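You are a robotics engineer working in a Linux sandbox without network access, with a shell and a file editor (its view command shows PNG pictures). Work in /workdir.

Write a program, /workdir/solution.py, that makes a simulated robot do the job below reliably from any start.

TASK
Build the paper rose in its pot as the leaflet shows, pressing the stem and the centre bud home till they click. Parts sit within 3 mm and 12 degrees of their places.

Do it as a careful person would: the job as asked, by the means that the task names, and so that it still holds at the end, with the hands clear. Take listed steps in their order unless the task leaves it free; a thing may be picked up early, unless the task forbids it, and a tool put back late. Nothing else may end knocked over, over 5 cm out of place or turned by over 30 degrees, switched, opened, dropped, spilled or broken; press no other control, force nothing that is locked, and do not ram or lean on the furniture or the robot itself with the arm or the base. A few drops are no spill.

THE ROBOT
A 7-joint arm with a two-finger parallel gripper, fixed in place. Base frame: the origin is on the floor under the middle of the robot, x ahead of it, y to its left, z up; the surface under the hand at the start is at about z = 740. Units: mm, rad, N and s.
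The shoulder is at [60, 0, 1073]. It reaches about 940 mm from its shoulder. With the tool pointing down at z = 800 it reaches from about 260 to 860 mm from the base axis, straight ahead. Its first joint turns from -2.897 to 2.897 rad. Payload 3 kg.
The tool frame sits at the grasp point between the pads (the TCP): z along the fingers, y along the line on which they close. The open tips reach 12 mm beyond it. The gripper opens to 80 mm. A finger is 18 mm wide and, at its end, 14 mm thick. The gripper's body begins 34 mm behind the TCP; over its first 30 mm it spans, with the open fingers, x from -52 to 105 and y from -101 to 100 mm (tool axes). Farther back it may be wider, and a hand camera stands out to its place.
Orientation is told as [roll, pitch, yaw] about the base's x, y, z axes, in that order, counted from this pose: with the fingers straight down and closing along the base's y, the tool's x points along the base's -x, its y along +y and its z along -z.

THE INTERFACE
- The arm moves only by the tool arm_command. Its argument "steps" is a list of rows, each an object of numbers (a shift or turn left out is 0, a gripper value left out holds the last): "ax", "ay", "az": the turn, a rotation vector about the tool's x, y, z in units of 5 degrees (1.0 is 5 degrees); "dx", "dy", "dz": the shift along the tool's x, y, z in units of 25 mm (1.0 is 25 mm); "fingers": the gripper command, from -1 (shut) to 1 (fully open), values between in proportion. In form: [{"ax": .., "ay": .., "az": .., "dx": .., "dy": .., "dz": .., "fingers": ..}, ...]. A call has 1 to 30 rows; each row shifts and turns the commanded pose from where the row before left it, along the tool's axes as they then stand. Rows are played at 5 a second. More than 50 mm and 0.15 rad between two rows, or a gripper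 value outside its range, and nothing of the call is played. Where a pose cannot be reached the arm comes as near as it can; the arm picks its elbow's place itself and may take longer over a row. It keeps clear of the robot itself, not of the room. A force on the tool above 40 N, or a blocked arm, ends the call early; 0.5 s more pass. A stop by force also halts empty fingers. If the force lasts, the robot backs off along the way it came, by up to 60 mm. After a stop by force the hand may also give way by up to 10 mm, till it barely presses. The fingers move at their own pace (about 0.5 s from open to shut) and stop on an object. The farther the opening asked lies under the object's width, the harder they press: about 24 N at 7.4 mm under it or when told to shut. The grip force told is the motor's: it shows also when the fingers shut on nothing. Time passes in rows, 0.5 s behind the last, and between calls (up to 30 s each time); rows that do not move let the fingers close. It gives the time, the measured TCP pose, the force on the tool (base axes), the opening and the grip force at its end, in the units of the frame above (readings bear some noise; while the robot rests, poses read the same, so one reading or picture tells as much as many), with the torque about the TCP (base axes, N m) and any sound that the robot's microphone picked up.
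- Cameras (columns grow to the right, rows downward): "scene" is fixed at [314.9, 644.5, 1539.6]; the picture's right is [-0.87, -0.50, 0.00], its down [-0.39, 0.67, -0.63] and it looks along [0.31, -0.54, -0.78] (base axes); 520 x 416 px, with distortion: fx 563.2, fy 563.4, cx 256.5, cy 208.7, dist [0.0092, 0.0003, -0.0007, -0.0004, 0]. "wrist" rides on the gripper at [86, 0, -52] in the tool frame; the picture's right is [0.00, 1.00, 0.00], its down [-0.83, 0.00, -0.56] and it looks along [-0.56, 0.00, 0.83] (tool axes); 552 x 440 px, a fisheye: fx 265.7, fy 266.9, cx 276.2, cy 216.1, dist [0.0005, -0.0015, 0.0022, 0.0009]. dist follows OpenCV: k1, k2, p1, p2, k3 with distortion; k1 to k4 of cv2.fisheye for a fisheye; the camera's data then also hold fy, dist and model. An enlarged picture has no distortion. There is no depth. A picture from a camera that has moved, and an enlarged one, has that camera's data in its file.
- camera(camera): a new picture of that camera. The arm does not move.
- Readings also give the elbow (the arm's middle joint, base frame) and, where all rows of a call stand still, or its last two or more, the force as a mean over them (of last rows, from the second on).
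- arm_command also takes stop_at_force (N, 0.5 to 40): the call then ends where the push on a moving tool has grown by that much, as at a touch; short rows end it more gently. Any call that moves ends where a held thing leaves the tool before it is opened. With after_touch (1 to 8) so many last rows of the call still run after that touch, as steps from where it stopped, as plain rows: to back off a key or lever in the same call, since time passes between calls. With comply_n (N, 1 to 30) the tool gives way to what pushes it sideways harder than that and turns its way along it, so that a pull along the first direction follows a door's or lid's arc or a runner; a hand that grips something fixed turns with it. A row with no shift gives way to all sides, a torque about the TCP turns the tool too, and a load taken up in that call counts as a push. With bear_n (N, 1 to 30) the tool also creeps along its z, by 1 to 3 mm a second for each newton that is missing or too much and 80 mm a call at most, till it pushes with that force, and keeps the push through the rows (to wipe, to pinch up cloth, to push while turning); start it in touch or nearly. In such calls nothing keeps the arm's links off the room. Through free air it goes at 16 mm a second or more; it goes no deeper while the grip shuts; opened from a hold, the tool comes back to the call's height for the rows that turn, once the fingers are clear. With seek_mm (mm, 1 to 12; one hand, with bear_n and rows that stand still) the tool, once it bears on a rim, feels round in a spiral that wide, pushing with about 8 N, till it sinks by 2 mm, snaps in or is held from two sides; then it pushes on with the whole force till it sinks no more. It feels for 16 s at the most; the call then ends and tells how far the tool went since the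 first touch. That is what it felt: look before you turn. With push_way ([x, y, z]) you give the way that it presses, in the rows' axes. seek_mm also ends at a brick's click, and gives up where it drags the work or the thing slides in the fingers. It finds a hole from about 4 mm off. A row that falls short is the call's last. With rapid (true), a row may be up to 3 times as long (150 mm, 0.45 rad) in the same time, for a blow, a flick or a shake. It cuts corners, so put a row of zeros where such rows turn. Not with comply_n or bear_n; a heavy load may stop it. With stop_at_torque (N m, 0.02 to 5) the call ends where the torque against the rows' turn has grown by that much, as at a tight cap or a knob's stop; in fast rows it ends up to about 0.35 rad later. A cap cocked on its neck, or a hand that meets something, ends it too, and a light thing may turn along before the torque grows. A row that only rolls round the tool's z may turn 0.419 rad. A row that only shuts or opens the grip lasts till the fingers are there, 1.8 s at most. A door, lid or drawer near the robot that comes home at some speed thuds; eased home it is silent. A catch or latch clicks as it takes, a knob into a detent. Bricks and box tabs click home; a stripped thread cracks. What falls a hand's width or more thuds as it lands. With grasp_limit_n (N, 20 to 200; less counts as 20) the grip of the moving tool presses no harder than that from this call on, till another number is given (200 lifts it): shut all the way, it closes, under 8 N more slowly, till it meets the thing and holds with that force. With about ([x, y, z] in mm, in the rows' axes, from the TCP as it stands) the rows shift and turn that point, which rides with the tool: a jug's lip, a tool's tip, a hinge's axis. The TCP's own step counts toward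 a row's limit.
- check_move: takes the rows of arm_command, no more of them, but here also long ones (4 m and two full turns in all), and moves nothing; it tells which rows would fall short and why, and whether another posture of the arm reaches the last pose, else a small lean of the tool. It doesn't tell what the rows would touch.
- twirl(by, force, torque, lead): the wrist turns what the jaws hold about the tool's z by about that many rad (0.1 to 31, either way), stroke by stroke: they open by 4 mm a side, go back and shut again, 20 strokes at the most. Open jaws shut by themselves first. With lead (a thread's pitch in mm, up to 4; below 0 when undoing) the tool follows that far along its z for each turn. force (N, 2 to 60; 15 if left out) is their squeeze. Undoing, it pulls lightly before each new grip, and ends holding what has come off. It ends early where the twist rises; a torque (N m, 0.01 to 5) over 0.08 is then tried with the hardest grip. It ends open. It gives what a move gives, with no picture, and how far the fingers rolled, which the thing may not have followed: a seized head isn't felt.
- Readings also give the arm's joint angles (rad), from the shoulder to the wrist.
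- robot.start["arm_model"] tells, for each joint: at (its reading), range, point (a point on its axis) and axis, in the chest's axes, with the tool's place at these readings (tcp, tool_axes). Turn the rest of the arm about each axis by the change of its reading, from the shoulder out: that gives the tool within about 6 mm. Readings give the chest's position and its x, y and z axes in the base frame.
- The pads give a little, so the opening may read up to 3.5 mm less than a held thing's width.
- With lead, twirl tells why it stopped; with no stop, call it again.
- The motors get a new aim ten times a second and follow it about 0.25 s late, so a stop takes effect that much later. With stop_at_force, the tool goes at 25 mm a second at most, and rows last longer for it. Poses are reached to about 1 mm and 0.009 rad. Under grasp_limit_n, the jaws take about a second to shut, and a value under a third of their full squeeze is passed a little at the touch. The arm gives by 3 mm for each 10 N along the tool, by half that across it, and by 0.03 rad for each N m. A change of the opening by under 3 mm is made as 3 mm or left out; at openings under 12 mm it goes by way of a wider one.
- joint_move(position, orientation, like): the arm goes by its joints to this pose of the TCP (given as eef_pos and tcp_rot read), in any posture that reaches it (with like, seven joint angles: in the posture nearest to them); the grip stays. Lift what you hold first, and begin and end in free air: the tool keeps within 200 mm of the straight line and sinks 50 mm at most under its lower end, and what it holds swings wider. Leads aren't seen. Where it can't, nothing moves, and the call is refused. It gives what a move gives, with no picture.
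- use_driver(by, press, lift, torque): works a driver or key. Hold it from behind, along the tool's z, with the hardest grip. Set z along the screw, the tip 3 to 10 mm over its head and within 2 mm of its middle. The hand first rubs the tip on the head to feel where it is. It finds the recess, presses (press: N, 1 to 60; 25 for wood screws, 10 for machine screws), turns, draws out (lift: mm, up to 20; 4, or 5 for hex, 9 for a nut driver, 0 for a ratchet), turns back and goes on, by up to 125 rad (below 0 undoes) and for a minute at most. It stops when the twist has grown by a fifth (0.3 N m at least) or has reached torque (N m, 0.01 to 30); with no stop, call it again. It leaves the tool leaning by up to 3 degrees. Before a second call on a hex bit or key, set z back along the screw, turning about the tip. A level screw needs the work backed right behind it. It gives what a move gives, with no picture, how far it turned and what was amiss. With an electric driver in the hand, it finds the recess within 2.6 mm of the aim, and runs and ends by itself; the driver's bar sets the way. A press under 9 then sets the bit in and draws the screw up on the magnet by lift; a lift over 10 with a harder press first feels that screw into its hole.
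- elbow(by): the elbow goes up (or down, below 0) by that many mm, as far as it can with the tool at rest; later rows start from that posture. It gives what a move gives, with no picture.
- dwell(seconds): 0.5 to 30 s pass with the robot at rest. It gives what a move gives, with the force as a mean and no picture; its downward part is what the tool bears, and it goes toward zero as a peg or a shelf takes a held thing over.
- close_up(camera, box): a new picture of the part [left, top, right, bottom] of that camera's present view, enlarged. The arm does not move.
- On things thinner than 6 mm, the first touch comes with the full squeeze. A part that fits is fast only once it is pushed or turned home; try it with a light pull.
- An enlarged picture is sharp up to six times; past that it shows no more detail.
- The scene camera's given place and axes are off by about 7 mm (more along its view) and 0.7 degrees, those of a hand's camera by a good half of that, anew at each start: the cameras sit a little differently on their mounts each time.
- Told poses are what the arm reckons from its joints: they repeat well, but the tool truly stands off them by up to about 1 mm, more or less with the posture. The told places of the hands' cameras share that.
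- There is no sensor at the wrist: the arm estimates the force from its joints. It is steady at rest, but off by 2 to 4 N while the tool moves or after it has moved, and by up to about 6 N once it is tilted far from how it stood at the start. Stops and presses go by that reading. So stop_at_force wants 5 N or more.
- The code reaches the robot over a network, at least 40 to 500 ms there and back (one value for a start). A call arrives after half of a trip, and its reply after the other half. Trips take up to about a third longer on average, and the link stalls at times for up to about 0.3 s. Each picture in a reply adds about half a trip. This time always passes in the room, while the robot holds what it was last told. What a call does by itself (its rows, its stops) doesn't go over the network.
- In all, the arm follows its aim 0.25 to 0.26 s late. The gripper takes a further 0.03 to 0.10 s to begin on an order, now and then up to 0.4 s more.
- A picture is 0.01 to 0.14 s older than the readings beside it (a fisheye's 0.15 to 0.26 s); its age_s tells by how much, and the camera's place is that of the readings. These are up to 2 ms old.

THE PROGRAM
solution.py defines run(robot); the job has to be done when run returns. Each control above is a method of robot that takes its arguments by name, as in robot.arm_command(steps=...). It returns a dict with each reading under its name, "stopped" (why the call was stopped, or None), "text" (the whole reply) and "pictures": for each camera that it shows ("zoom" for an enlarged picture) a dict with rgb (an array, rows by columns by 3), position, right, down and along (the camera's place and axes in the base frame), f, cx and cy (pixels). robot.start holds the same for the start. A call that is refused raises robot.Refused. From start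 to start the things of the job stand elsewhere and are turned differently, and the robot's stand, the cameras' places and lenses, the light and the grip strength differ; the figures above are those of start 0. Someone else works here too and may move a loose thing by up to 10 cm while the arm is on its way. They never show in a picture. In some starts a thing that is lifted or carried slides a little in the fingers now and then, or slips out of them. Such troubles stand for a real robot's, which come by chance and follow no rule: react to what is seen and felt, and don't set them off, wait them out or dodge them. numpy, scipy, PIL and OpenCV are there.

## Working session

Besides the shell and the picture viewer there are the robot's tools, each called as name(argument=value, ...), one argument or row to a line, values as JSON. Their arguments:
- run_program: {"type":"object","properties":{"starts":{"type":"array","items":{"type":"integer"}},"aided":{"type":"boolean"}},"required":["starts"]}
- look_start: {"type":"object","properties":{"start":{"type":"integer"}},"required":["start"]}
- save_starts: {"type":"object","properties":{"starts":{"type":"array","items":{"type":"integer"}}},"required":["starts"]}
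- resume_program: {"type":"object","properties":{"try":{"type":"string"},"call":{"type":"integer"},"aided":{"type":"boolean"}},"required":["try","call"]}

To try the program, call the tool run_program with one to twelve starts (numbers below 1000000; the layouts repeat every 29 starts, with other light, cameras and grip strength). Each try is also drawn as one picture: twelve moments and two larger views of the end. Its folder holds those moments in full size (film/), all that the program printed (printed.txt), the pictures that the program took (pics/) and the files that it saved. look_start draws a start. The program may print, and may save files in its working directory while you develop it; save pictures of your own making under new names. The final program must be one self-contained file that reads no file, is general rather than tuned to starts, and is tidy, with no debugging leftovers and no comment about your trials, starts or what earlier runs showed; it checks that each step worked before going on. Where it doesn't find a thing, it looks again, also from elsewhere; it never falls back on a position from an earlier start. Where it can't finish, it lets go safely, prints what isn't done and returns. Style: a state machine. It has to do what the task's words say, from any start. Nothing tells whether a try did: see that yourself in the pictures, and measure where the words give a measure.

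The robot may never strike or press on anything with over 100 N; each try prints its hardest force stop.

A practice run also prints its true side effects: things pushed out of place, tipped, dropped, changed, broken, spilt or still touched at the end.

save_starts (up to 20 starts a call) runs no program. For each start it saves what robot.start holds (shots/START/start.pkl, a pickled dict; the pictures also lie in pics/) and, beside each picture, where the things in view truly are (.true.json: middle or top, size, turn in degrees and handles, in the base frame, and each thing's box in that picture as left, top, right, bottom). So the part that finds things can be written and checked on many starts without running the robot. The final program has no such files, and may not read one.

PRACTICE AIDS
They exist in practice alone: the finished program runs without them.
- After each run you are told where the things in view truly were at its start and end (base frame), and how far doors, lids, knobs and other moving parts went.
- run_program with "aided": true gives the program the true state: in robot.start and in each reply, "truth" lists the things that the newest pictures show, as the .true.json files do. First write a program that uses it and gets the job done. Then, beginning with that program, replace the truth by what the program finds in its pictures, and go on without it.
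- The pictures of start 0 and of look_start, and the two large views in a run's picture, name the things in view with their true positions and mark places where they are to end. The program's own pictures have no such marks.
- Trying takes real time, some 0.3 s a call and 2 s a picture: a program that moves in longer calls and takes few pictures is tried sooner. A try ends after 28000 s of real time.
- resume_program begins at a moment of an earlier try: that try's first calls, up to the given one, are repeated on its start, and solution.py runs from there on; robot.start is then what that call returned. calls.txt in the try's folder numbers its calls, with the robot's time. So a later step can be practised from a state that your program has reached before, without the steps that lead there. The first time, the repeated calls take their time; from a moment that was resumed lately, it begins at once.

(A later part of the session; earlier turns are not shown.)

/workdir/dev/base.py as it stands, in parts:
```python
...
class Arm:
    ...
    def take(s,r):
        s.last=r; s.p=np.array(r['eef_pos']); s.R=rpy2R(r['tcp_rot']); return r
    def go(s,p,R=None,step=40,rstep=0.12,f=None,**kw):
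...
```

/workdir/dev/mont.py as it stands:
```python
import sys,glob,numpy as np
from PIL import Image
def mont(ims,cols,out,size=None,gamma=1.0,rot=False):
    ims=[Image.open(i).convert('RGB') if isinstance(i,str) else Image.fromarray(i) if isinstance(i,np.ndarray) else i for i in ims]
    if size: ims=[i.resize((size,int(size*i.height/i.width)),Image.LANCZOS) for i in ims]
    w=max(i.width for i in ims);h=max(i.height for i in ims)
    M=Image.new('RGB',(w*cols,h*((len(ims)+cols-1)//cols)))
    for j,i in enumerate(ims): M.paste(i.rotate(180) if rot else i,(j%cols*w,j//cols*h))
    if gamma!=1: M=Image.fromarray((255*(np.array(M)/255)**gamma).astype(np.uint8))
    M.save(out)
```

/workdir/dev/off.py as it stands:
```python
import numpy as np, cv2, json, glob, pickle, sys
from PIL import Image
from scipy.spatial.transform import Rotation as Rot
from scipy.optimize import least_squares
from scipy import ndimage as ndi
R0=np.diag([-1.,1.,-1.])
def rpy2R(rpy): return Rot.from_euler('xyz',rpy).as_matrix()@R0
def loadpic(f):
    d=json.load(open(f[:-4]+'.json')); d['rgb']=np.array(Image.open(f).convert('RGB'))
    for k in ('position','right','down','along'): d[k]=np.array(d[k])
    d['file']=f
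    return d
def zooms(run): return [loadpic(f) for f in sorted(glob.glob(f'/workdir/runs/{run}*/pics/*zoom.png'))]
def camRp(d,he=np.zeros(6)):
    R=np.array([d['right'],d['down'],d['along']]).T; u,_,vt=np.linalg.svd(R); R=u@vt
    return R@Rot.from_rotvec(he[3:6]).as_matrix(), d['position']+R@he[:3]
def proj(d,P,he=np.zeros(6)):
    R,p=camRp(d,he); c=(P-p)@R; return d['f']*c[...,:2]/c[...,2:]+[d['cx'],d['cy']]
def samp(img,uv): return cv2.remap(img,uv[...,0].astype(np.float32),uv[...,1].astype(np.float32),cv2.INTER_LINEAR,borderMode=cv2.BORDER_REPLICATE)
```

View /workdir/pics/a.png

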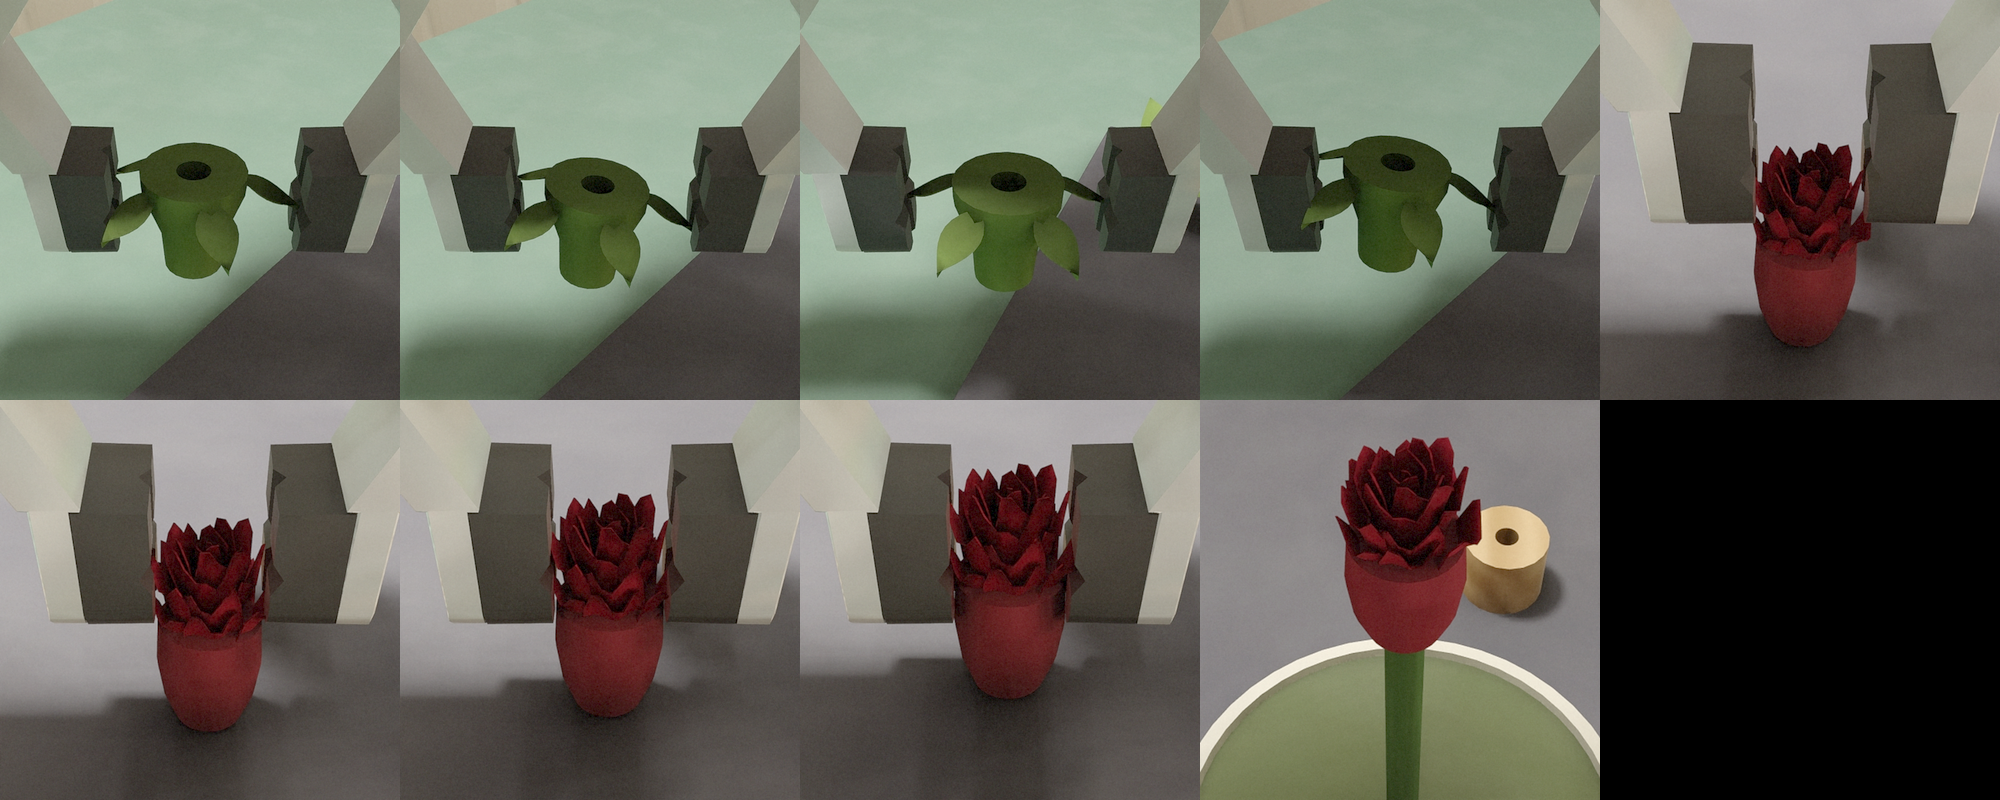

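View /workdir/pics/m_wrist0.png

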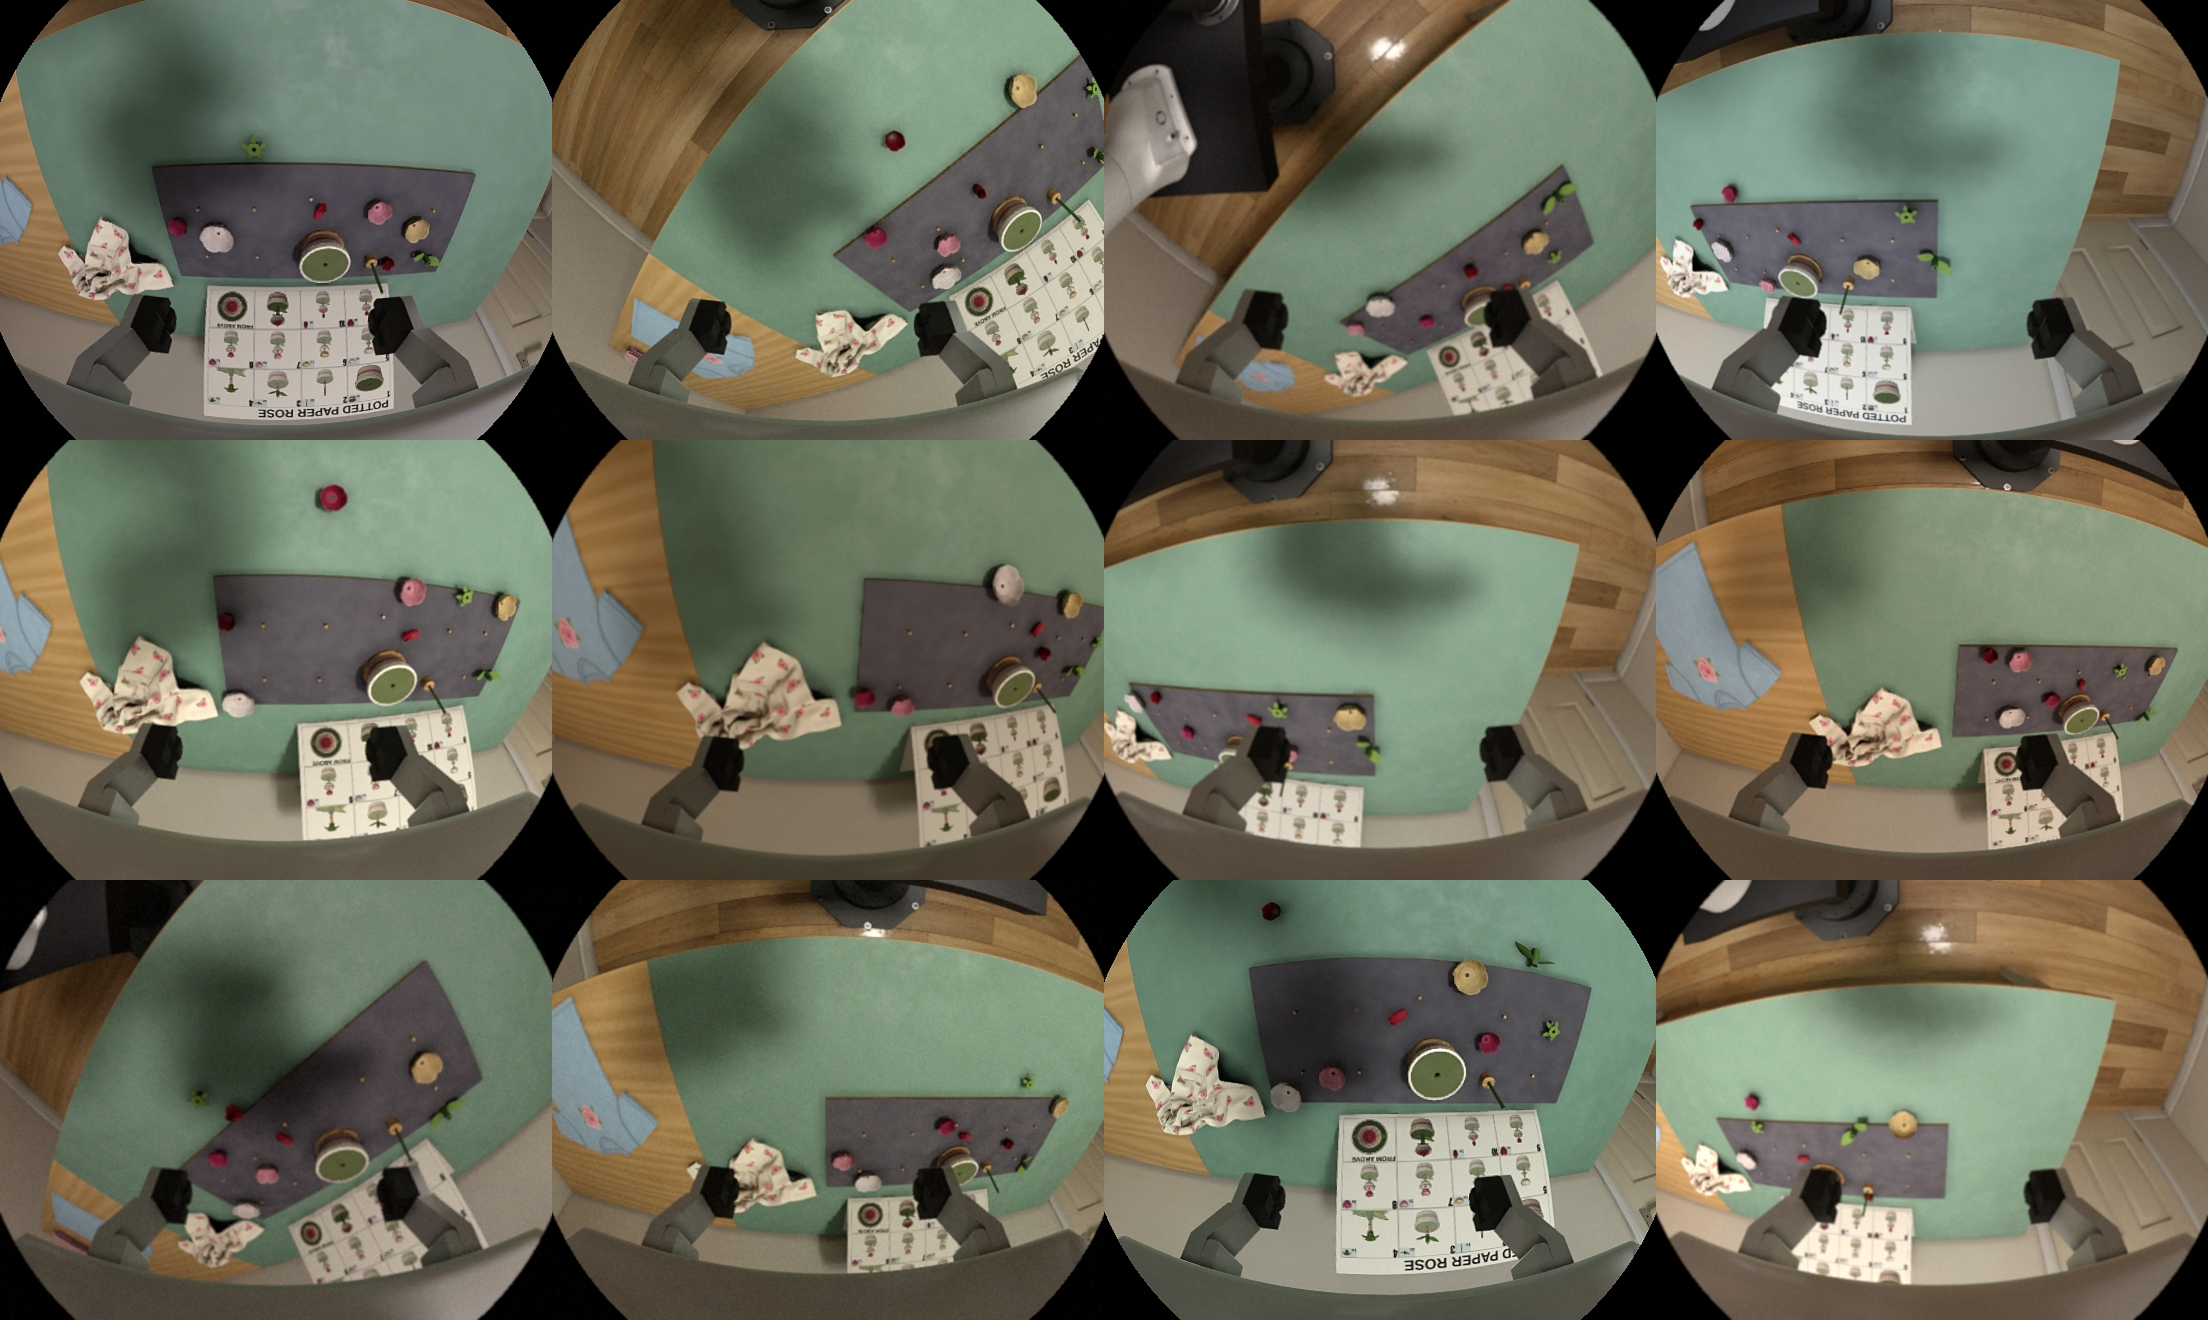

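```bash
cd /workdir/dev; python - <<'E'
from off import *
for run in ('013_start0','015_start1','009_start0'):
    try: L=pickle.load(open(f'../runs/{run}/log.pkl','rb'))
    except Exception as e: print(e); continue
    print(run)
    for l in L[:14]:
        w=l['pic']; R=l['R']
        print((R.T@(w['position']-l['p'])).round(2),(R.T@w['along']).round(4),(R.T@w['right']).round(4), w.get('age_s'))
E
cat > e6.py <<'E'
def run(robot):
    A=Arm(robot)
    print(robot.start['text'])
    r=robot.check_move(steps=[{'dx':-10},{'dx':-10},{'dx':-5,'ay':4},{'az':40}]); print(r)
    r=robot.check_move(steps=[{'dx':-4,'dz':8},{'ax':12},{'ax':6}]); print(r)
    r=robot.check_move(steps=[{'dx':-4,'dz':8},{'ay':-8},{'ay':-4}]); print(r)
    r=robot.check_move(steps=[{'az':-30}]); print(r)
    r=robot.check_move(steps=[{'az':30}]); print(r)
    r=robot.arm_command(steps=[{'dx':-1},{},{}]); print(r)
    for k in range(3):
        r=robot.close_up(camera='wrist',box=[200,200,400,400]); z=r['pictures']['zoom']; print({k:v for k,v in r.items() if k not in('pictures','truth')},z['position'],z['along'])
    r=robot.dwell(seconds=1); print(r)
    r=robot.camera(camera='wrist'); z=r['pictures']['wrist'];print({k:v for k,v in r.items() if k not in('pictures','truth')},z['position'],z['along'])
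E
cat base.py e6.py > ../solution.py
```

```text
013_start0
[ 86.4   -0.53 -51.23] [-0.564   0.      0.8258] [-2.e-04  1.e+00 -2.e-04] 0.177
[ 86.2   -0.83 -51.2 ] [-5.625e-01 -2.000e-04  8.268e-01] [-5.e-04  1.e+00 -2.e-04] 0.189
[ 8.58e+01 -7.00e-02 -5.13e+01] [-5.617e-01 -1.000e-04  8.273e-01] [-3.e-04  1.e+00 -1.e-04] 0.191
[ 85.8    0.23 -51.1 ] [-5.617e-01 -2.000e-04  8.274e-01] [-3.e-04  1.e+00  0.e+00] 0.194
[ 85.9   -0.27 -51.1 ] [-0.5616  0.0014  0.8274] [ 7.0e-04  1.0e+00 -1.3e-03] 0.189
[ 85.8   -0.17 -51.23] [-0.5634  0.0016  0.8262] [ 7.0e-04  1.0e+00 -1.4e-03] 0.188
[ 8.58e+01 -7.00e-02 -5.14e+01] [-0.5617  0.0015  0.8273] [ 9.0e-04  1.0e+00 -1.2e-03] 0.178
[ 86.   -0.2 -51.1] [-5.619e-01  5.000e-04  8.272e-01] [-0.001   1.     -0.0011] 0.18
[ 85.9   -0.17 -51.2 ] [-0.5618  0.0012  0.8273] [ 7.e-04  1.e+00 -9.e-04] 0.194
[ 85.8  -0.2 -51.1] [-5.622e-01  4.000e-04  8.270e-01] [-0.001   1.     -0.0013] 0.177
[ 85.8    0.   -51.23] [-5.629e-01  3.000e-04  8.266e-01] [-5.e-04  1.e+00 -8.e-04] 0.173
[ 86.    0.  -51.3] [-0.5615  0.0009  0.8274] [-5.0e-04  1.0e+00 -1.5e-03] 0.2
015_start1
[ 85.84  -0.14 -51.34] [-5.615e-01 -4.000e-04  8.275e-01] [0.0013 1.0001 0.0013] 0.191
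[ 8.564e+01  6.000e-02 -5.174e+01] [-0.5611 -0.0014  0.8277] [-5.0e-04  1.0e+00  1.3e-03] 0.187
[ 85.5    0.43 -51.46] [-0.5638 -0.002   0.8259] [1.0e-04 1.0e+00 2.4e-03] 0.182
[ 8.562e+01 -3.000e-02 -5.123e+01] [-5.624e-01 -6.000e-04  8.270e-01] [4.e-04 1.e+00 9.e-04] 0.203
[ 85.6   -0.52 -51.07] [-0.5606 -0.001   0.8281] [0.     1.0001 0.0011] 0.186
[ 86.09  -0.68 -51.27] [-0.5605 -0.0012  0.8282] [-2.0e-04  1.0e+00  1.2e-03] 0.177
[ 86.02  -0.47 -51.67] [-0.5607 -0.001   0.828 ] [2.0e-04 1.0e+00 1.5e-03] 0.194
[ 86.23  -0.54 -51.47] [-0.5606 -0.0012  0.828 ] [-3.0e-04  1.0e+00  1.1e-03] 0.177
[ 85.67  -0.77 -51.57] [-5.608e-01 -3.000e-04  8.279e-01] [4.0000e-04 1.0001e+00 7.0000e-04] 0.177
009_start0
[ 85.83   0.16 -51.2 ] [-5.629e-01  1.000e-04  8.264e-01] [2.e-04 1.e+00 0.e+00] 0.182
[ 8.57e+01  7.00e-02 -5.13e+01] [-5.626e-01 -1.000e-04  8.267e-01] [-0.0018  1.     -0.001 ] 0.182
[ 85.82  -0.67 -51.35] [-0.5619  0.0031  0.8272] [ 0.0019  1.     -0.0025] 0.171
[ 85.89  -0.36 -51.6 ] [-5.619e-01  3.000e-04  8.272e-01] [ 2.e-04  1.e+00 -2.e-04] 0.172
[ 8.580e+01  8.000e-02 -5.147e+01] [-0.5623  0.0011  0.8269] [ 5.e-04  1.e+00 -1.e-03] 0.195
[ 8.609e+01 -4.000e-02 -5.120e+01] [-5.624e-01  8.000e-04  8.268e-01] [0.0014 1.     0.    ] 0.195
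[ 85.5    0.18 -51.5 ] [-5.619e-01  8.000e-04  8.272e-01] [-1.e-04  1.e+00 -1.e-03] 0.195
[ 85.56  -0.1  -51.34] [-0.5621 -0.0011  0.8271] [-2.5e-03  1.0e+00 -4.0e-04] 0.185
[ 85.94  -0.53 -51.5 ] [-5.622e-01  5.000e-04  8.271e-01] [-0.0012  1.     -0.0015] 0.185
[ 8.573e+01 -6.000e-02 -5.147e+01] [-5.607e-01  4.000e-04  8.279e-01] [ 4.e-04  1.e+00 -1.e-04] 0.195
[ 8.570e+01 -8.000e-02 -5.153e+01] [-0.5627  0.0014  0.8267] [-5.0e-04  1.0e+00 -2.2e-03] 0.194
[ 86.59  -0.44 -50.9 ] [-5.625e-01  2.000e-04  8.269e-01] [-0.0015  1.     -0.0013] 0.193
[ 85.76  -0.59 -51.47] [-0.5618  0.001   0.8273] [-0.0012  1.     -0.002 ] 0.193
[ 85.96  -0.43 -51.23] [-0.5626  0.0017  0.8268] [ 1.6e-03  1.0e+00 -8.0e-04] 0.192
```

run_program(
  starts=[0],
  aided=true,
)

```text
start 0: the program ran to its end; ended at 4 s after 11 calls; force stops 0; side effects: none; picture: runs/016_start0/film.png
truly, at the start (base frame, mm): leaf sprig middle [686.0, 428.0, 764.0], turned -109.0 degrees; green calyx middle [460.0, 68.0, 750.0], turned -34.0 degrees; white petal layer middle [622.0, -5.0, 760.0], turned 178.0 degrees; cream petal layer middle [605.0, 373.0, 760.0], turned 100.0 degrees; pale pink petal layer middle [564.0, 282.0, 760.0], turned -62.0 degrees; deep pink petal layer middle [597.0, -76.0, 760.0], turned -47.0 degrees; red petal layer middle [693.0, 333.0, 760.0], turned 164.0 degrees; rose stem middle [687.0, 295.0, 798.0], turned -90.0 degrees; centre bud middle [569.0, 177.0, 757.0], turned -18.0 degrees; plaster-filled flower pot middle [657.0, 190.0, 774.0], turned -90.0 degrees; rose project board middle [617.0, 190.0, 754.0], turned -90.0 degrees
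truly, at the end (base frame, mm): leaf sprig middle [686.0, 428.0, 764.0], turned -109.0 degrees; green calyx middle [460.0, 68.0, 750.0], turned -34.0 degrees; white petal layer middle [622.0, -5.0, 760.0], turned 178.0 degrees; cream petal layer middle [605.0, 373.0, 760.0], turned 100.0 degrees; pale pink petal layer middle [564.0, 282.0, 760.0], turned -62.0 degrees; deep pink petal layer middle [597.0, -76.0, 760.0], turned -47.0 degrees; red petal layer middle [693.0, 333.0, 760.0], turned 164.0 degrees; rose stem middle [687.0, 295.0, 798.0], turned -90.0 degrees; centre bud middle [569.0, 177.0, 757.0], turned -18.0 degrees; plaster-filled flower pot middle [657.0, 190.0, 774.0], turned -90.0 degrees; rose project board middle [617.0, 190.0, 754.0], turned -90.0 degrees
7, 99.9, 1085.5]\ntcp_rot: [0.0, 0.002, 0.0]\nforce: [0.0, -0.6, 0.5]\nmean force: [-0.06, -0.58, 0.74]\nmoment: [-0.19, 0.21, 0.25]\nwidth: 80.1\ngrip_force: 0.1\njoint angles: [0.262, -0.513, 0.0, 2.543, 0.0, 1.114, 0.262]\nelbow: [-21.0, -21.9, 1388.7]\nchest position: [0.0, 0.0, 1073.0]\nchest axes: [[1.0, 0.0, 0.0], [0.0, 1.0, 0.0], [0.0, 0.0, 1.0]]', 't': 3.8, 'eef_pos': [431.7, 99.9, 1085.5], 'tcp_rot': [0.0, 0.002, 0.0], 'force': [0.0, -0.6, 0.5], 'mean force': [-0.06, -0.58, 0.74], 'moment': [-0.19, 0.21, 0.25], 'width': 80.1, 'grip_force': 0.1, 'joint angles': [0.262, -0.513, 0.0, 2.543, 0.0, 1.114, 0.262], 'elbow': [-21.0, -21.9, 1388.7], 'chest position': [0.0, 0.0, 1073.0], 'chest axes': [[1.0, 0.0, 0.0], [0.0, 1.0, 0.0], [0.0, 0.0, 1.0]], 'truth': [{'name': 'leaf sprig', 'centre': [686.0, 428.0, 764.0], 'size': [88.0, 24.0, 30.0], 'yaw': -109.0, 'tilt': 0, 'foot_top_z': [749.0, 779.0]}, {'name': 'green calyx', 'centre': [460.0, 68.0, 750.0], 'size': [39.0, 41.0, 20.0], 'yaw': -34.0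, 'tilt': 0, 'foot_top_z': [740.0, 760.0]}, {'name': 'white petal layer', 'centre': [622.0, -5.0, 760.0], 'size': [60.0, 60.0, 22.0], 'yaw': 178.0, 'tilt': 0, 'foot_top_z': [749.0, 771.0]}, {'name': 'cream petal layer', 'centre': [605.0, 373.0, 760.0], 'size': [52.0, 52.0, 22.0], 'yaw': 100.0, 'tilt': 0, 'foot_top_z': [749.0, 771.0]}, {'name': 'pale pink petal layer', 'centre': [564.0, 282.0, 760.0], 'size': [43.0, 43.0, 22.0], 'yaw': -62.0, 'tilt': 0, 'foot_top_z': [749.0, 771.0]}, {'name': 'deep pink petal layer', 'centre': [597.0, -76.0, 760.0], 'size': [35.0, 35.0, 22.0], 'yaw': -47.0, 'tilt': 0, 'foot_top_z': [749.0, 771.0]}, {'name': 'red petal layer', 'centre': [693.0, 333.0, 760.0], 'size': [26.0, 26.0, 22.0], 'yaw': 164.0, 'tilt': 0, 'foot_top_z': [749.0, 771.0]}, {'name': 'rose stem', 'centre': [687.0, 295.0, 798.0], 'size': [6.0, 6.0, 98.0], 'yaw': -90.0, 'tilt': 0, 'foot_top_z': [749.0, 847.0]}, {'name': 'centre bud', 'centre': [569.0, 177.0, 757.0], 'size': [17.0, 17.0, 31.0], 'yaw': -18.0, 'tilt': 89, 'foot_top_z': [749.0, 766.0]}, {'name': 'plaster-filled flower pot', 'centre': [657.0, 190.0, 774.0], 'size': [92.0, 92.0, 50.0], 'yaw': -90.0, 'tilt': 0, 'foot_top_z': [749.0, 799.0]}, {'name': 'rose project board', 'centre': [617.0, 190.0, 754.0], 'size': [600.0, 260.0, 29.0], 'yaw': -90.0, 'tilt': 0, 'foot_top_z': [740.0, 769.0]}], 'pictures': {}}
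{'stopped': None, 'text': 'taken', 'taken': ''} [ 346.1   99.9 1136.9] [ 5.607e-01  4.000e-04 -8.280e-01]
```

```bash
cd /workdir; cut -c1-700 runs/016_start0/printed.txt
```

```text
t: 0.0
eef_pos: [406.2, 100.1, 1085.5]
tcp_rot: [0.0, 0.002, 0.0]
force: [0.0, 0.0, 0.0]
moment: [0.0, 0.0, 0.0]
width: 80.1
grip_force: 0.1
joint angles: [0.271, -0.599, 0.009, 2.608, 0.005, 1.134, 0.276]
elbow: [-46.0, -29.0, 1381.1]
chest position: [0.0, 0.0, 1073.0]
chest axes: [[1.0, 0.0, 0.0], [0.0, 1.0, 0.0], [0.0, 0.0, 1.0]]
{'stopped': None, 'text': 'would fall short: row 2, 3, 4 (row 2: the arm is stretched; short by 80.0 mm and 0.0 rad; no clear posture reaches the last pose from here)', 'would fall short': 'row 2, 3, 4 (row 2: the arm is stretched; short by 80.0 mm and 0.0 rad; no clear posture reaches the last pose from here)', 'truth': [{'name': 'leaf sprig', 'centre': [686.0, 428.0, 764.0], 'size': [88.0, 24.0, 30.0], 'yaw': -109.0, 'tilt': 0, 'foot_top_z': [749.0, 779.0]}, {'name': 'green calyx', 'centre': [460.0, 68.0, 750.0], 'size': [39.0, 41.0, 20.0], 'yaw': -34.0, 'tilt': 0, 'foot_top_z': [740.0, 760.0]}, {'name': 'white petal layer', 'centre': [622.0, -5.0, 760.0], 'size': [60.0, 60.0, 22.0], 'yaw'
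{'stopped': None, 'text': 'every row is in reach', 'every row is in reach': '', 'truth': [{'name': 'leaf sprig', 'centre': [686.0, 428.0, 764.0], 'size': [88.0, 24.0, 30.0], 'yaw': -109.0, 'tilt': 0, 'foot_top_z': [749.0, 779.0]}, {'name': 'green calyx', 'centre': [460.0, 68.0, 750.0], 'size': [39.0, 41.0, 20.0], 'yaw': -34.0, 'tilt': 0, 'foot_top_z': [740.0, 760.0]}, {'name': 'white petal layer', 'centre': [622.0, -5.0, 760.0], 'size': [60.0, 60.0, 22.0], 'yaw': 178.0, 'tilt': 0, 'foot_top_z': [749.0, 771.0]}, {'name': 'cream petal layer', 'centre': [605.0, 373.0, 760.0], 'size': [52.0, 52.0, 22.0], 'yaw': 100.0, 'tilt': 0, 'foot_top_z': [749.0, 771.0]}, {'name': 'pale pink petal layer', 'c
{'stopped': None, 'text': 'every row is in reach', 'every row is in reach': '', 'truth': [{'name': 'leaf sprig', 'centre': [686.0, 428.0, 764.0], 'size': [88.0, 24.0, 30.0], 'yaw': -109.0, 'tilt': 0, 'foot_top_z': [749.0, 779.0]}, {'name': 'green calyx', 'centre': [460.0, 68.0, 750.0], 'size': [39.0, 41.0, 20.0], 'yaw': -34.0, 'tilt': 0, 'foot_top_z': [740.0, 760.0]}, {'name': 'white petal layer', 'centre': [622.0, -5.0, 760.0], 'size': [60.0, 60.0, 22.0], 'yaw': 178.0, 'tilt': 0, 'foot_top_z': [749.0, 771.0]}, {'name': 'cream petal layer', 'centre': [605.0, 373.0, 760.0], 'size': [52.0, 52.0, 22.0], 'yaw': 100.0, 'tilt': 0, 'foot_top_z': [749.0, 771.0]}, {'name': 'pale pink petal layer', 'c
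{'stopped': None, 'text': 'every row is in reach', 'every row is in reach': '', 'truth': [{'name': 'leaf sprig', 'centre': [686.0, 428.0, 764.0], 'size': [88.0, 24.0, 30.0], 'yaw': -109.0, 'tilt': 0, 'foot_top_z': [749.0, 779.0]}, {'name': 'green calyx', 'centre': [460.0, 68.0, 750.0], 'size': [39.0, 41.0, 20.0], 'yaw': -34.0, 'tilt': 0, 'foot_top_z': [740.0, 760.0]}, {'name': 'white petal layer', 'centre': [622.0, -5.0, 760.0], 'size': [60.0, 60.0, 22.0], 'yaw': 178.0, 'tilt': 0, 'foot_top_z': [749.0, 771.0]}, {'name': 'cream petal layer', 'centre': [605.0, 373.0, 760.0], 'size': [52.0, 52.0, 22.0], 'yaw': 100.0, 'tilt': 0, 'foot_top_z': [749.0, 771.0]}, {'name': 'pale pink petal layer', 'c
{'stopped': None, 'text': 'every row is in reach', 'every row is in reach': '', 'truth': [{'name': 'leaf sprig', 'centre': [686.0, 428.0, 764.0], 'size': [88.0, 24.0, 30.0], 'yaw': -109.0, 'tilt': 0, 'foot_top_z': [749.0, 779.0]}, {'name': 'green calyx', 'centre': [460.0, 68.0, 750.0], 'size': [39.0, 41.0, 20.0], 'yaw': -34.0, 'tilt': 0, 'foot_top_z': [740.0, 760.0]}, {'name': 'white petal layer', 'centre': [622.0, -5.0, 760.0], 'size': [60.0, 60.0, 22.0], 'yaw': 178.0, 'tilt': 0, 'foot_top_z': [749.0, 771.0]}, {'name': 'cream petal layer', 'centre': [605.0, 373.0, 760.0], 'size': [52.0, 52.0, 22.0], 'yaw': 100.0, 'tilt': 0, 'foot_top_z': [749.0, 771.0]}, {'name': 'pale pink petal layer', 'c
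{'stopped': None, 'text': "t: 1.7\neef_pos: [431.7, 100.0, 1085.5]\ntcp_rot: [0.0, 0.002, 0.0]\nforce: [-0.1, -0.6, 0.6]\nmean force: [0.65, -0.05, 1.03]\nmoment: [-0.19, 0.2, 0.25]\nwidth: 80.1\ngrip_force: 0.0\njoint angles: [0.262, -0.513, 0.0, 2.543, 0.0, 1.114, 0.262]\nelbow: [-21.0, -21.9, 1388.7]\njoints allow a turn about the tool's z of: [2.793, -4.887]\nchest position: [0.0, 0.0, 1073.0]\nchest axes: [[1.0, 0.0, 0.0], [0.0, 1.0, 0.0], [0.0, 0.0, 1.0]]", 't': 1.7, 'eef_pos': [431.7, 100.0, 1085.5], 'tcp_rot': [0.0, 0.002, 0.0], 'force': [-0.1, -0.6, 0.6], 'mean force': [0.65, -0.05, 1.03], 'moment': [-0.19, 0.2, 0.25], 'width': 80.1, 'grip_force': 0.0, 'joint angles': [0.262, -0.513
{'stopped': None, 'text': '2.13 times; it has an f, cx and cy of its own', '2.13 times; it has an f, cx and cy of its own': ''} [ 346.1   99.9 1136.9] [ 5.607e-01  3.000e-04 -8.280e-01]
{'stopped': None, 'text': '2.13 times; it has an f, cx and cy of its own', '2.13 times; it has an f, cx and cy of its own': ''} [ 346.1   99.9 1136.9] [ 5.608e-01  4.000e-04 -8.279e-01]
{'stopped': None, 'text': '2.13 times; it has an f, cx and cy of its own', '2.13 times; it has an f, cx and cy of its own': ''} [ 346.1   99.9 1136.9] [ 5.608e-01  4.000e-04 -8.279e-01]
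{'stopped': None, 'text': 't: 3.8\neef_pos: [431.7, 99.9, 1085.5]\ntcp_rot: [0.0, 0.002, 0.0]\nforce: [0.0, -0.6, 0.5]\nmean force: [-0.06, -0.58, 0.74]\nmoment: [-0.19, 0.21, 0.25]\nwidth: 80.1\ngrip_force: 0.1\njoint angles: [0.262, -0.513, 0.0, 2.543, 0.0, 1.114, 0.262]\nelbow: [-21.0, -21.9, 1388.7]\nchest position: [0.0, 0.0, 1073.0]\nchest axes: [[1.0, 0.0, 0.0], [0.0, 1.0, 0.0], [0.0, 0.0, 1.0]]', 't': 3.8, 'eef_pos': [431.7, 99.9, 1085.5], 'tcp_rot': [0.0, 0.002, 0.0], 'force': [0.0, -0.6, 0.5], 'mean force': [-0.06, -0.58, 0.74], 'moment': [-0.19, 0.21, 0.25], 'width': 80.1, 'grip_force': 0.1, 'joint angles': [0.262, -0.513, 0.0, 2.543, 0.0, 1.114, 0.262], 'elbow': [-21.0, -21.9, 13
{'stopped': None, 'text': 'taken', 'taken': ''} [ 346.1   99.9 1136.9] [ 5.607e-01  4.000e-04 -8.280e-01]
```

```bash
cd /workdir/dev; cat > e7.py <<'E'
def run(robot):
    A=Arm(robot); rng=np.random.default_rng(0)
    def rep(tag):
        z=robot.close_up(camera='wrist',box=[236,280,316,360])['pictures']['zoom']
        print(tag,'cmd-read',(A.cp-A.p).round(2),'cam',(A.R.T@(z['position']-A.p)).round(2),(A.R.T@z['along']).round(4),'camcmd',(A.cR.T@(z['position']-A.cp)).round(2),(A.cR.T@z['along']).round(4))
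    p0=A.p.copy()+[100,0,-100]; R0_=A.R.copy()
    for k in range(8):
        A.go(p0+rng.normal(size=3)*40,R0_ if k<4 else R0_@Rot.from_rotvec(rng.normal(size=3)*[.1,.1,.6]).as_matrix()); rep('moved ')
        A.take(robot.dwell(seconds=0.5)); rep('dwell ')
        A.take(robot.arm_command(steps=[{},{},{}])); rep('idle  ')
E
cat base.py e7.py > ../solution.py
```

```text
(no output)
```

run_program(
  starts=[0],
  aided=true,
)

```text
start 0: the program ran to its end; ended at 32 s after 48 calls; force stops 0; side effects: none; picture: runs/017_start0/film.png
truly, at the start (base frame, mm): leaf sprig middle [686.0, 428.0, 764.0], turned -109.0 degrees; green calyx middle [460.0, 68.0, 750.0], turned -34.0 degrees; white petal layer middle [622.0, -5.0, 760.0], turned 178.0 degrees; cream petal layer middle [605.0, 373.0, 760.0], turned 100.0 degrees; pale pink petal layer middle [564.0, 282.0, 760.0], turned -62.0 degrees; deep pink petal layer middle [597.0, -76.0, 760.0], turned -47.0 degrees; red petal layer middle [693.0, 333.0, 760.0], turned 164.0 degrees; rose stem middle [687.0, 295.0, 798.0], turned -90.0 degrees; centre bud middle [569.0, 177.0, 757.0], turned -18.0 degrees; plaster-filled flower pot middle [657.0, 190.0, 774.0], turned -90.0 degrees; rose project board middle [617.0, 190.0, 754.0], turned -90.0 degrees
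truly, at the end (base frame, mm): leaf sprig middle [686.0, 428.0, 764.0], turned -109.0 degrees; green calyx middle [460.0, 68.0, 750.0], turned -34.0 degrees; white petal layer middle [622.0, -5.0, 760.0], turned 178.0 degrees; cream petal layer middle [605.0, 373.0, 760.0], turned 100.0 degrees; pale pink petal layer middle [564.0, 282.0, 760.0], turned -62.0 degrees; deep pink petal layer middle [597.0, -76.0, 760.0], turned -47.0 degrees; red petal layer middle [693.0, 333.0, 760.0], turned 164.0 degrees; rose stem middle [687.0, 295.0, 798.0], turned -90.0 degrees; centre bud middle [569.0, 177.0, 757.0], turned -18.0 degrees; plaster-filled flower pot middle [657.0, 190.0, 774.0], turned -90.0 degrees; rose project board middle [617.0, 190.0, 754.0], turned -90.0 degrees; rose leaflet middle [876.0, 156.0, 873.0], turned -90.0 degrees
3] [-5.623e-01  3.000e-04  8.270e-01] camcmd [ 85.36  -0.18 -51.38] [-5.623e-01  3.000e-04  8.270e-01]
moved  cmd-read [ 0.38 -0.53  0.55] cam [ 85.6  -0.1 -51.7] [-5.624e-01 -3.000e-04  8.269e-01] camcmd [ 86.09   0.33 -50.97] [-0.5641  0.0014  0.8258]
dwell  cmd-read [-0.12 -0.63  0.45] cam [ 85.9   -0.2  -51.63] [-5.623e-01  8.000e-04  8.270e-01] camcmd [ 85.79   0.43 -51.18] [-5.623e-01  8.000e-04  8.270e-01]
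idle   cmd-read [-0.12 -0.63  0.45] cam [ 85.9   -0.2  -51.63] [-5.624e-01  8.000e-04  8.269e-01] camcmd [ 85.79   0.43 -51.18] [-5.624e-01  8.000e-04  8.269e-01]
moved  cmd-read [ 0.1  -0.25  0.06] cam [ 85.55  -0.65 -51.06] [-0.5621  0.0021  0.8271] camcmd [ 85.73   0.19 -50.79] [-0.564  -0.0034  0.8258]
dwell  cmd-read [-0.1  -0.25 -0.04] cam [ 85.92  -0.31 -51.18] [-5.629e-01  2.000e-04  8.265e-01] camcmd [ 85.78   0.33 -51.18] [-0.563  -0.004   0.8264]
idle   cmd-read [-0.1  -0.25 -0.04] cam [ 85.92  -0.31 -51.18] [-5.629e-01  2.000e-04  8.265e-01] camcmd [ 85.78   0.33 -51.18] [-0.563  -0.004   0.8264]
moved  cmd-read [-0.73 -0.4  -0.54] cam [ 85.95   0.13 -50.86] [-0.5623  0.001   0.8269] camcmd [ 85.     0.71 -51.87] [-5.580e-01 -6.000e-04  8.298e-01]
dwell  cmd-read [-0.23 -0.5  -0.34] cam [ 8.583e+01  4.000e-02 -5.120e+01] [-5.621e-01  6.000e-04  8.271e-01] camcmd [ 85.53   0.29 -51.85] [-0.5597  0.0024  0.8288]
idle   cmd-read [-0.23 -0.5  -0.34] cam [ 8.583e+01  4.000e-02 -5.120e+01] [-5.620e-01  6.000e-04  8.271e-01] camcmd [ 85.53   0.29 -51.85] [-0.5596  0.0024  0.8288]
moved  cmd-read [-0.76  0.06 -0.34] cam [ 85.95  -0.21 -51.15] [-5.630e-01 -2.000e-04  8.265e-01] camcmd [ 8.520e+01 -8.000e-02 -5.141e+01] [-5.635e-01 -4.000e-04  8.262e-01]
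dwell  cmd-read [-0.56 -0.14 -0.34] cam [ 8.579e+01  2.000e-02 -5.129e+01] [-0.5618 -0.      0.8272] camcmd [ 85.38   0.5  -51.36] [-0.564  -0.0024  0.8257]
idle   cmd-read [-0.56 -0.24 -0.34] cam [ 85.78  -0.09 -51.2 ] [-0.5618 -0.      0.8272] camcmd [ 85.38   0.49 -51.26] [-0.564  -0.0024  0.8257]
moved  cmd-read [-0.28 -0.27  0.63] cam [ 85.95  -0.53 -52.16] [-0.5611  0.0023  0.8278] camcmd [ 85.9    0.12 -51.26] [-5.639e-01 -4.000e-04  8.259e-01]
dwell  cmd-read [-0.08 -0.07  0.23] cam [ 8.590e+01 -5.000e-02 -5.154e+01] [-5.630e-01  4.000e-04  8.265e-01] camcmd [ 85.8    0.14 -51.36] [-5.626e-01  1.000e-04  8.268e-01]
idle   cmd-read [-0.08 -0.07  0.23] cam [ 8.590e+01 -5.000e-02 -5.154e+01] [-5.631e-01  5.000e-04  8.264e-01] camcmd [ 85.8    0.14 -51.36] [-5.627e-01  1.000e-04  8.267e-01]
```

```bash
cd /workdir; cat runs/017_start0/printed.txt | grep -v idle | cut -c1-170
```

```text
moved  cmd-read [-0.37 -0.08  0.02] cam [ 8.606e+01 -1.000e-02 -5.097e+01] [-5.628e-01 -3.000e-04  8.265e-01] camcmd [ 8.553e+01 -2.000e-02 -5.121e+01] [-5.604e-01  3.000
dwell  cmd-read [ 0.03 -0.18 -0.08] cam [ 85.6   -0.1  -51.23] [-5.625e-01  4.000e-04  8.268e-01] camcmd [ 8.563e+01  8.000e-02 -5.131e+01] [-5.625e-01  4.000e-04  8.268e
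moved  cmd-read [-0.   -0.33 -0.34] cam [ 85.7   -0.3  -51.23] [-0.5624  0.0011  0.8269] camcmd [ 8.570e+01  3.000e-02 -5.156e+01] [-0.5624  0.0011  0.8269]
dwell  cmd-read [ 0.1  -0.23 -0.24] cam [ 85.7   -0.3  -51.13] [-5.624e-01  4.000e-04  8.269e-01] camcmd [ 8.580e+01 -7.000e-02 -5.136e+01] [-5.624e-01  4.000e-04  8.269e
moved  cmd-read [-0.34 -0.12 -0.25] cam [ 85.8   -0.5  -50.66] [-0.5624  0.0011  0.8269] camcmd [ 85.36  -0.28 -51.08] [-5.608e-01 -6.000e-04  8.280e-01]
dwell  cmd-read [-0.24 -0.02 -0.05] cam [ 85.6   -0.2  -51.33] [-5.624e-01  3.000e-04  8.269e-01] camcmd [ 85.36  -0.18 -51.38] [-5.624e-01  3.000e-04  8.269e-01]
moved  cmd-read [ 0.38 -0.53  0.55] cam [ 85.6  -0.1 -51.7] [-5.624e-01 -3.000e-04  8.269e-01] camcmd [ 86.09   0.33 -50.97] [-0.5641  0.0014  0.8258]
dwell  cmd-read [-0.12 -0.63  0.45] cam [ 85.9   -0.2  -51.63] [-5.623e-01  8.000e-04  8.270e-01] camcmd [ 85.79   0.43 -51.18] [-5.623e-01  8.000e-04  8.270e-01]
moved  cmd-read [ 0.1  -0.25  0.06] cam [ 85.55  -0.65 -51.06] [-0.5621  0.0021  0.8271] camcmd [ 85.73   0.19 -50.79] [-0.564  -0.0034  0.8258]
dwell  cmd-read [-0.1  -0.25 -0.04] cam [ 85.92  -0.31 -51.18] [-5.629e-01  2.000e-04  8.265e-01] camcmd [ 85.78   0.33 -51.18] [-0.563  -0.004   0.8264]
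moved  cmd-read [-0.73 -0.4  -0.54] cam [ 85.95   0.13 -50.86] [-0.5623  0.001   0.8269] camcmd [ 85.     0.71 -51.87] [-5.580e-01 -6.000e-04  8.298e-01]
dwell  cmd-read [-0.23 -0.5  -0.34] cam [ 8.583e+01  4.000e-02 -5.120e+01] [-5.621e-01  6.000e-04  8.271e-01] camcmd [ 85.53   0.29 -51.85] [-0.5597  0.0024  0.8288]
moved  cmd-read [-0.76  0.06 -0.34] cam [ 85.95  -0.21 -51.15] [-5.630e-01 -2.000e-04  8.265e-01] camcmd [ 8.520e+01 -8.000e-02 -5.141e+01] [-5.635e-01 -4.000e-04  8.262e
dwell  cmd-read [-0.56 -0.14 -0.34] cam [ 8.579e+01  2.000e-02 -5.129e+01] [-0.5618 -0.      0.8272] camcmd [ 85.38   0.5  -51.36] [-0.564  -0.0024  0.8257]
moved  cmd-read [-0.28 -0.27  0.63] cam [ 85.95  -0.53 -52.16] [-0.5611  0.0023  0.8278] camcmd [ 85.9    0.12 -51.26] [-5.639e-01 -4.000e-04  8.259e-01]
dwell  cmd-read [-0.08 -0.07  0.23] cam [ 8.590e+01 -5.000e-02 -5.154e+01] [-5.630e-01  4.000e-04  8.265e-01] camcmd [ 85.8    0.14 -51.36] [-5.626e-01  1.000e-04  8.268e
```

```bash
cd /workdir/dev; python - <<'E'
from off import *
from mont import mont
z8=zooms('008'); print(len(z8))
L=pickle.load(open('../runs/013_start0/log.pkl','rb')); print([(l['tag'],l['width']) for l in L])
mont([l['pic']['rgb'] for l in L][:20],5,'../pics/a.png',size=400,gamma=.6,rot=True)
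z=zooms('011')+zooms('012'); print(len(z))
mont([d['rgb'] for d in z if d['rgb'].shape[0]==552][:20],5,'../pics/b.png',size=400,gamma=.6,rot=True)
E
```

```text
34
[('leaf sprig', 13.0), ('leaf sprig', 21.1), ('green calyx', 23.7), ('green calyx', 31.7), ('white petal layer', 57.2), ('white petal layer', 65.3), ('cream petal layer', 47.8), ('cream petal layer', 55.9), ('pale pink petal layer', 41.1), ('pale pink petal layer', 49.1), ('deep pink petal layer', 32.0), ('deep pink petal layer', 40.0)]
17
```

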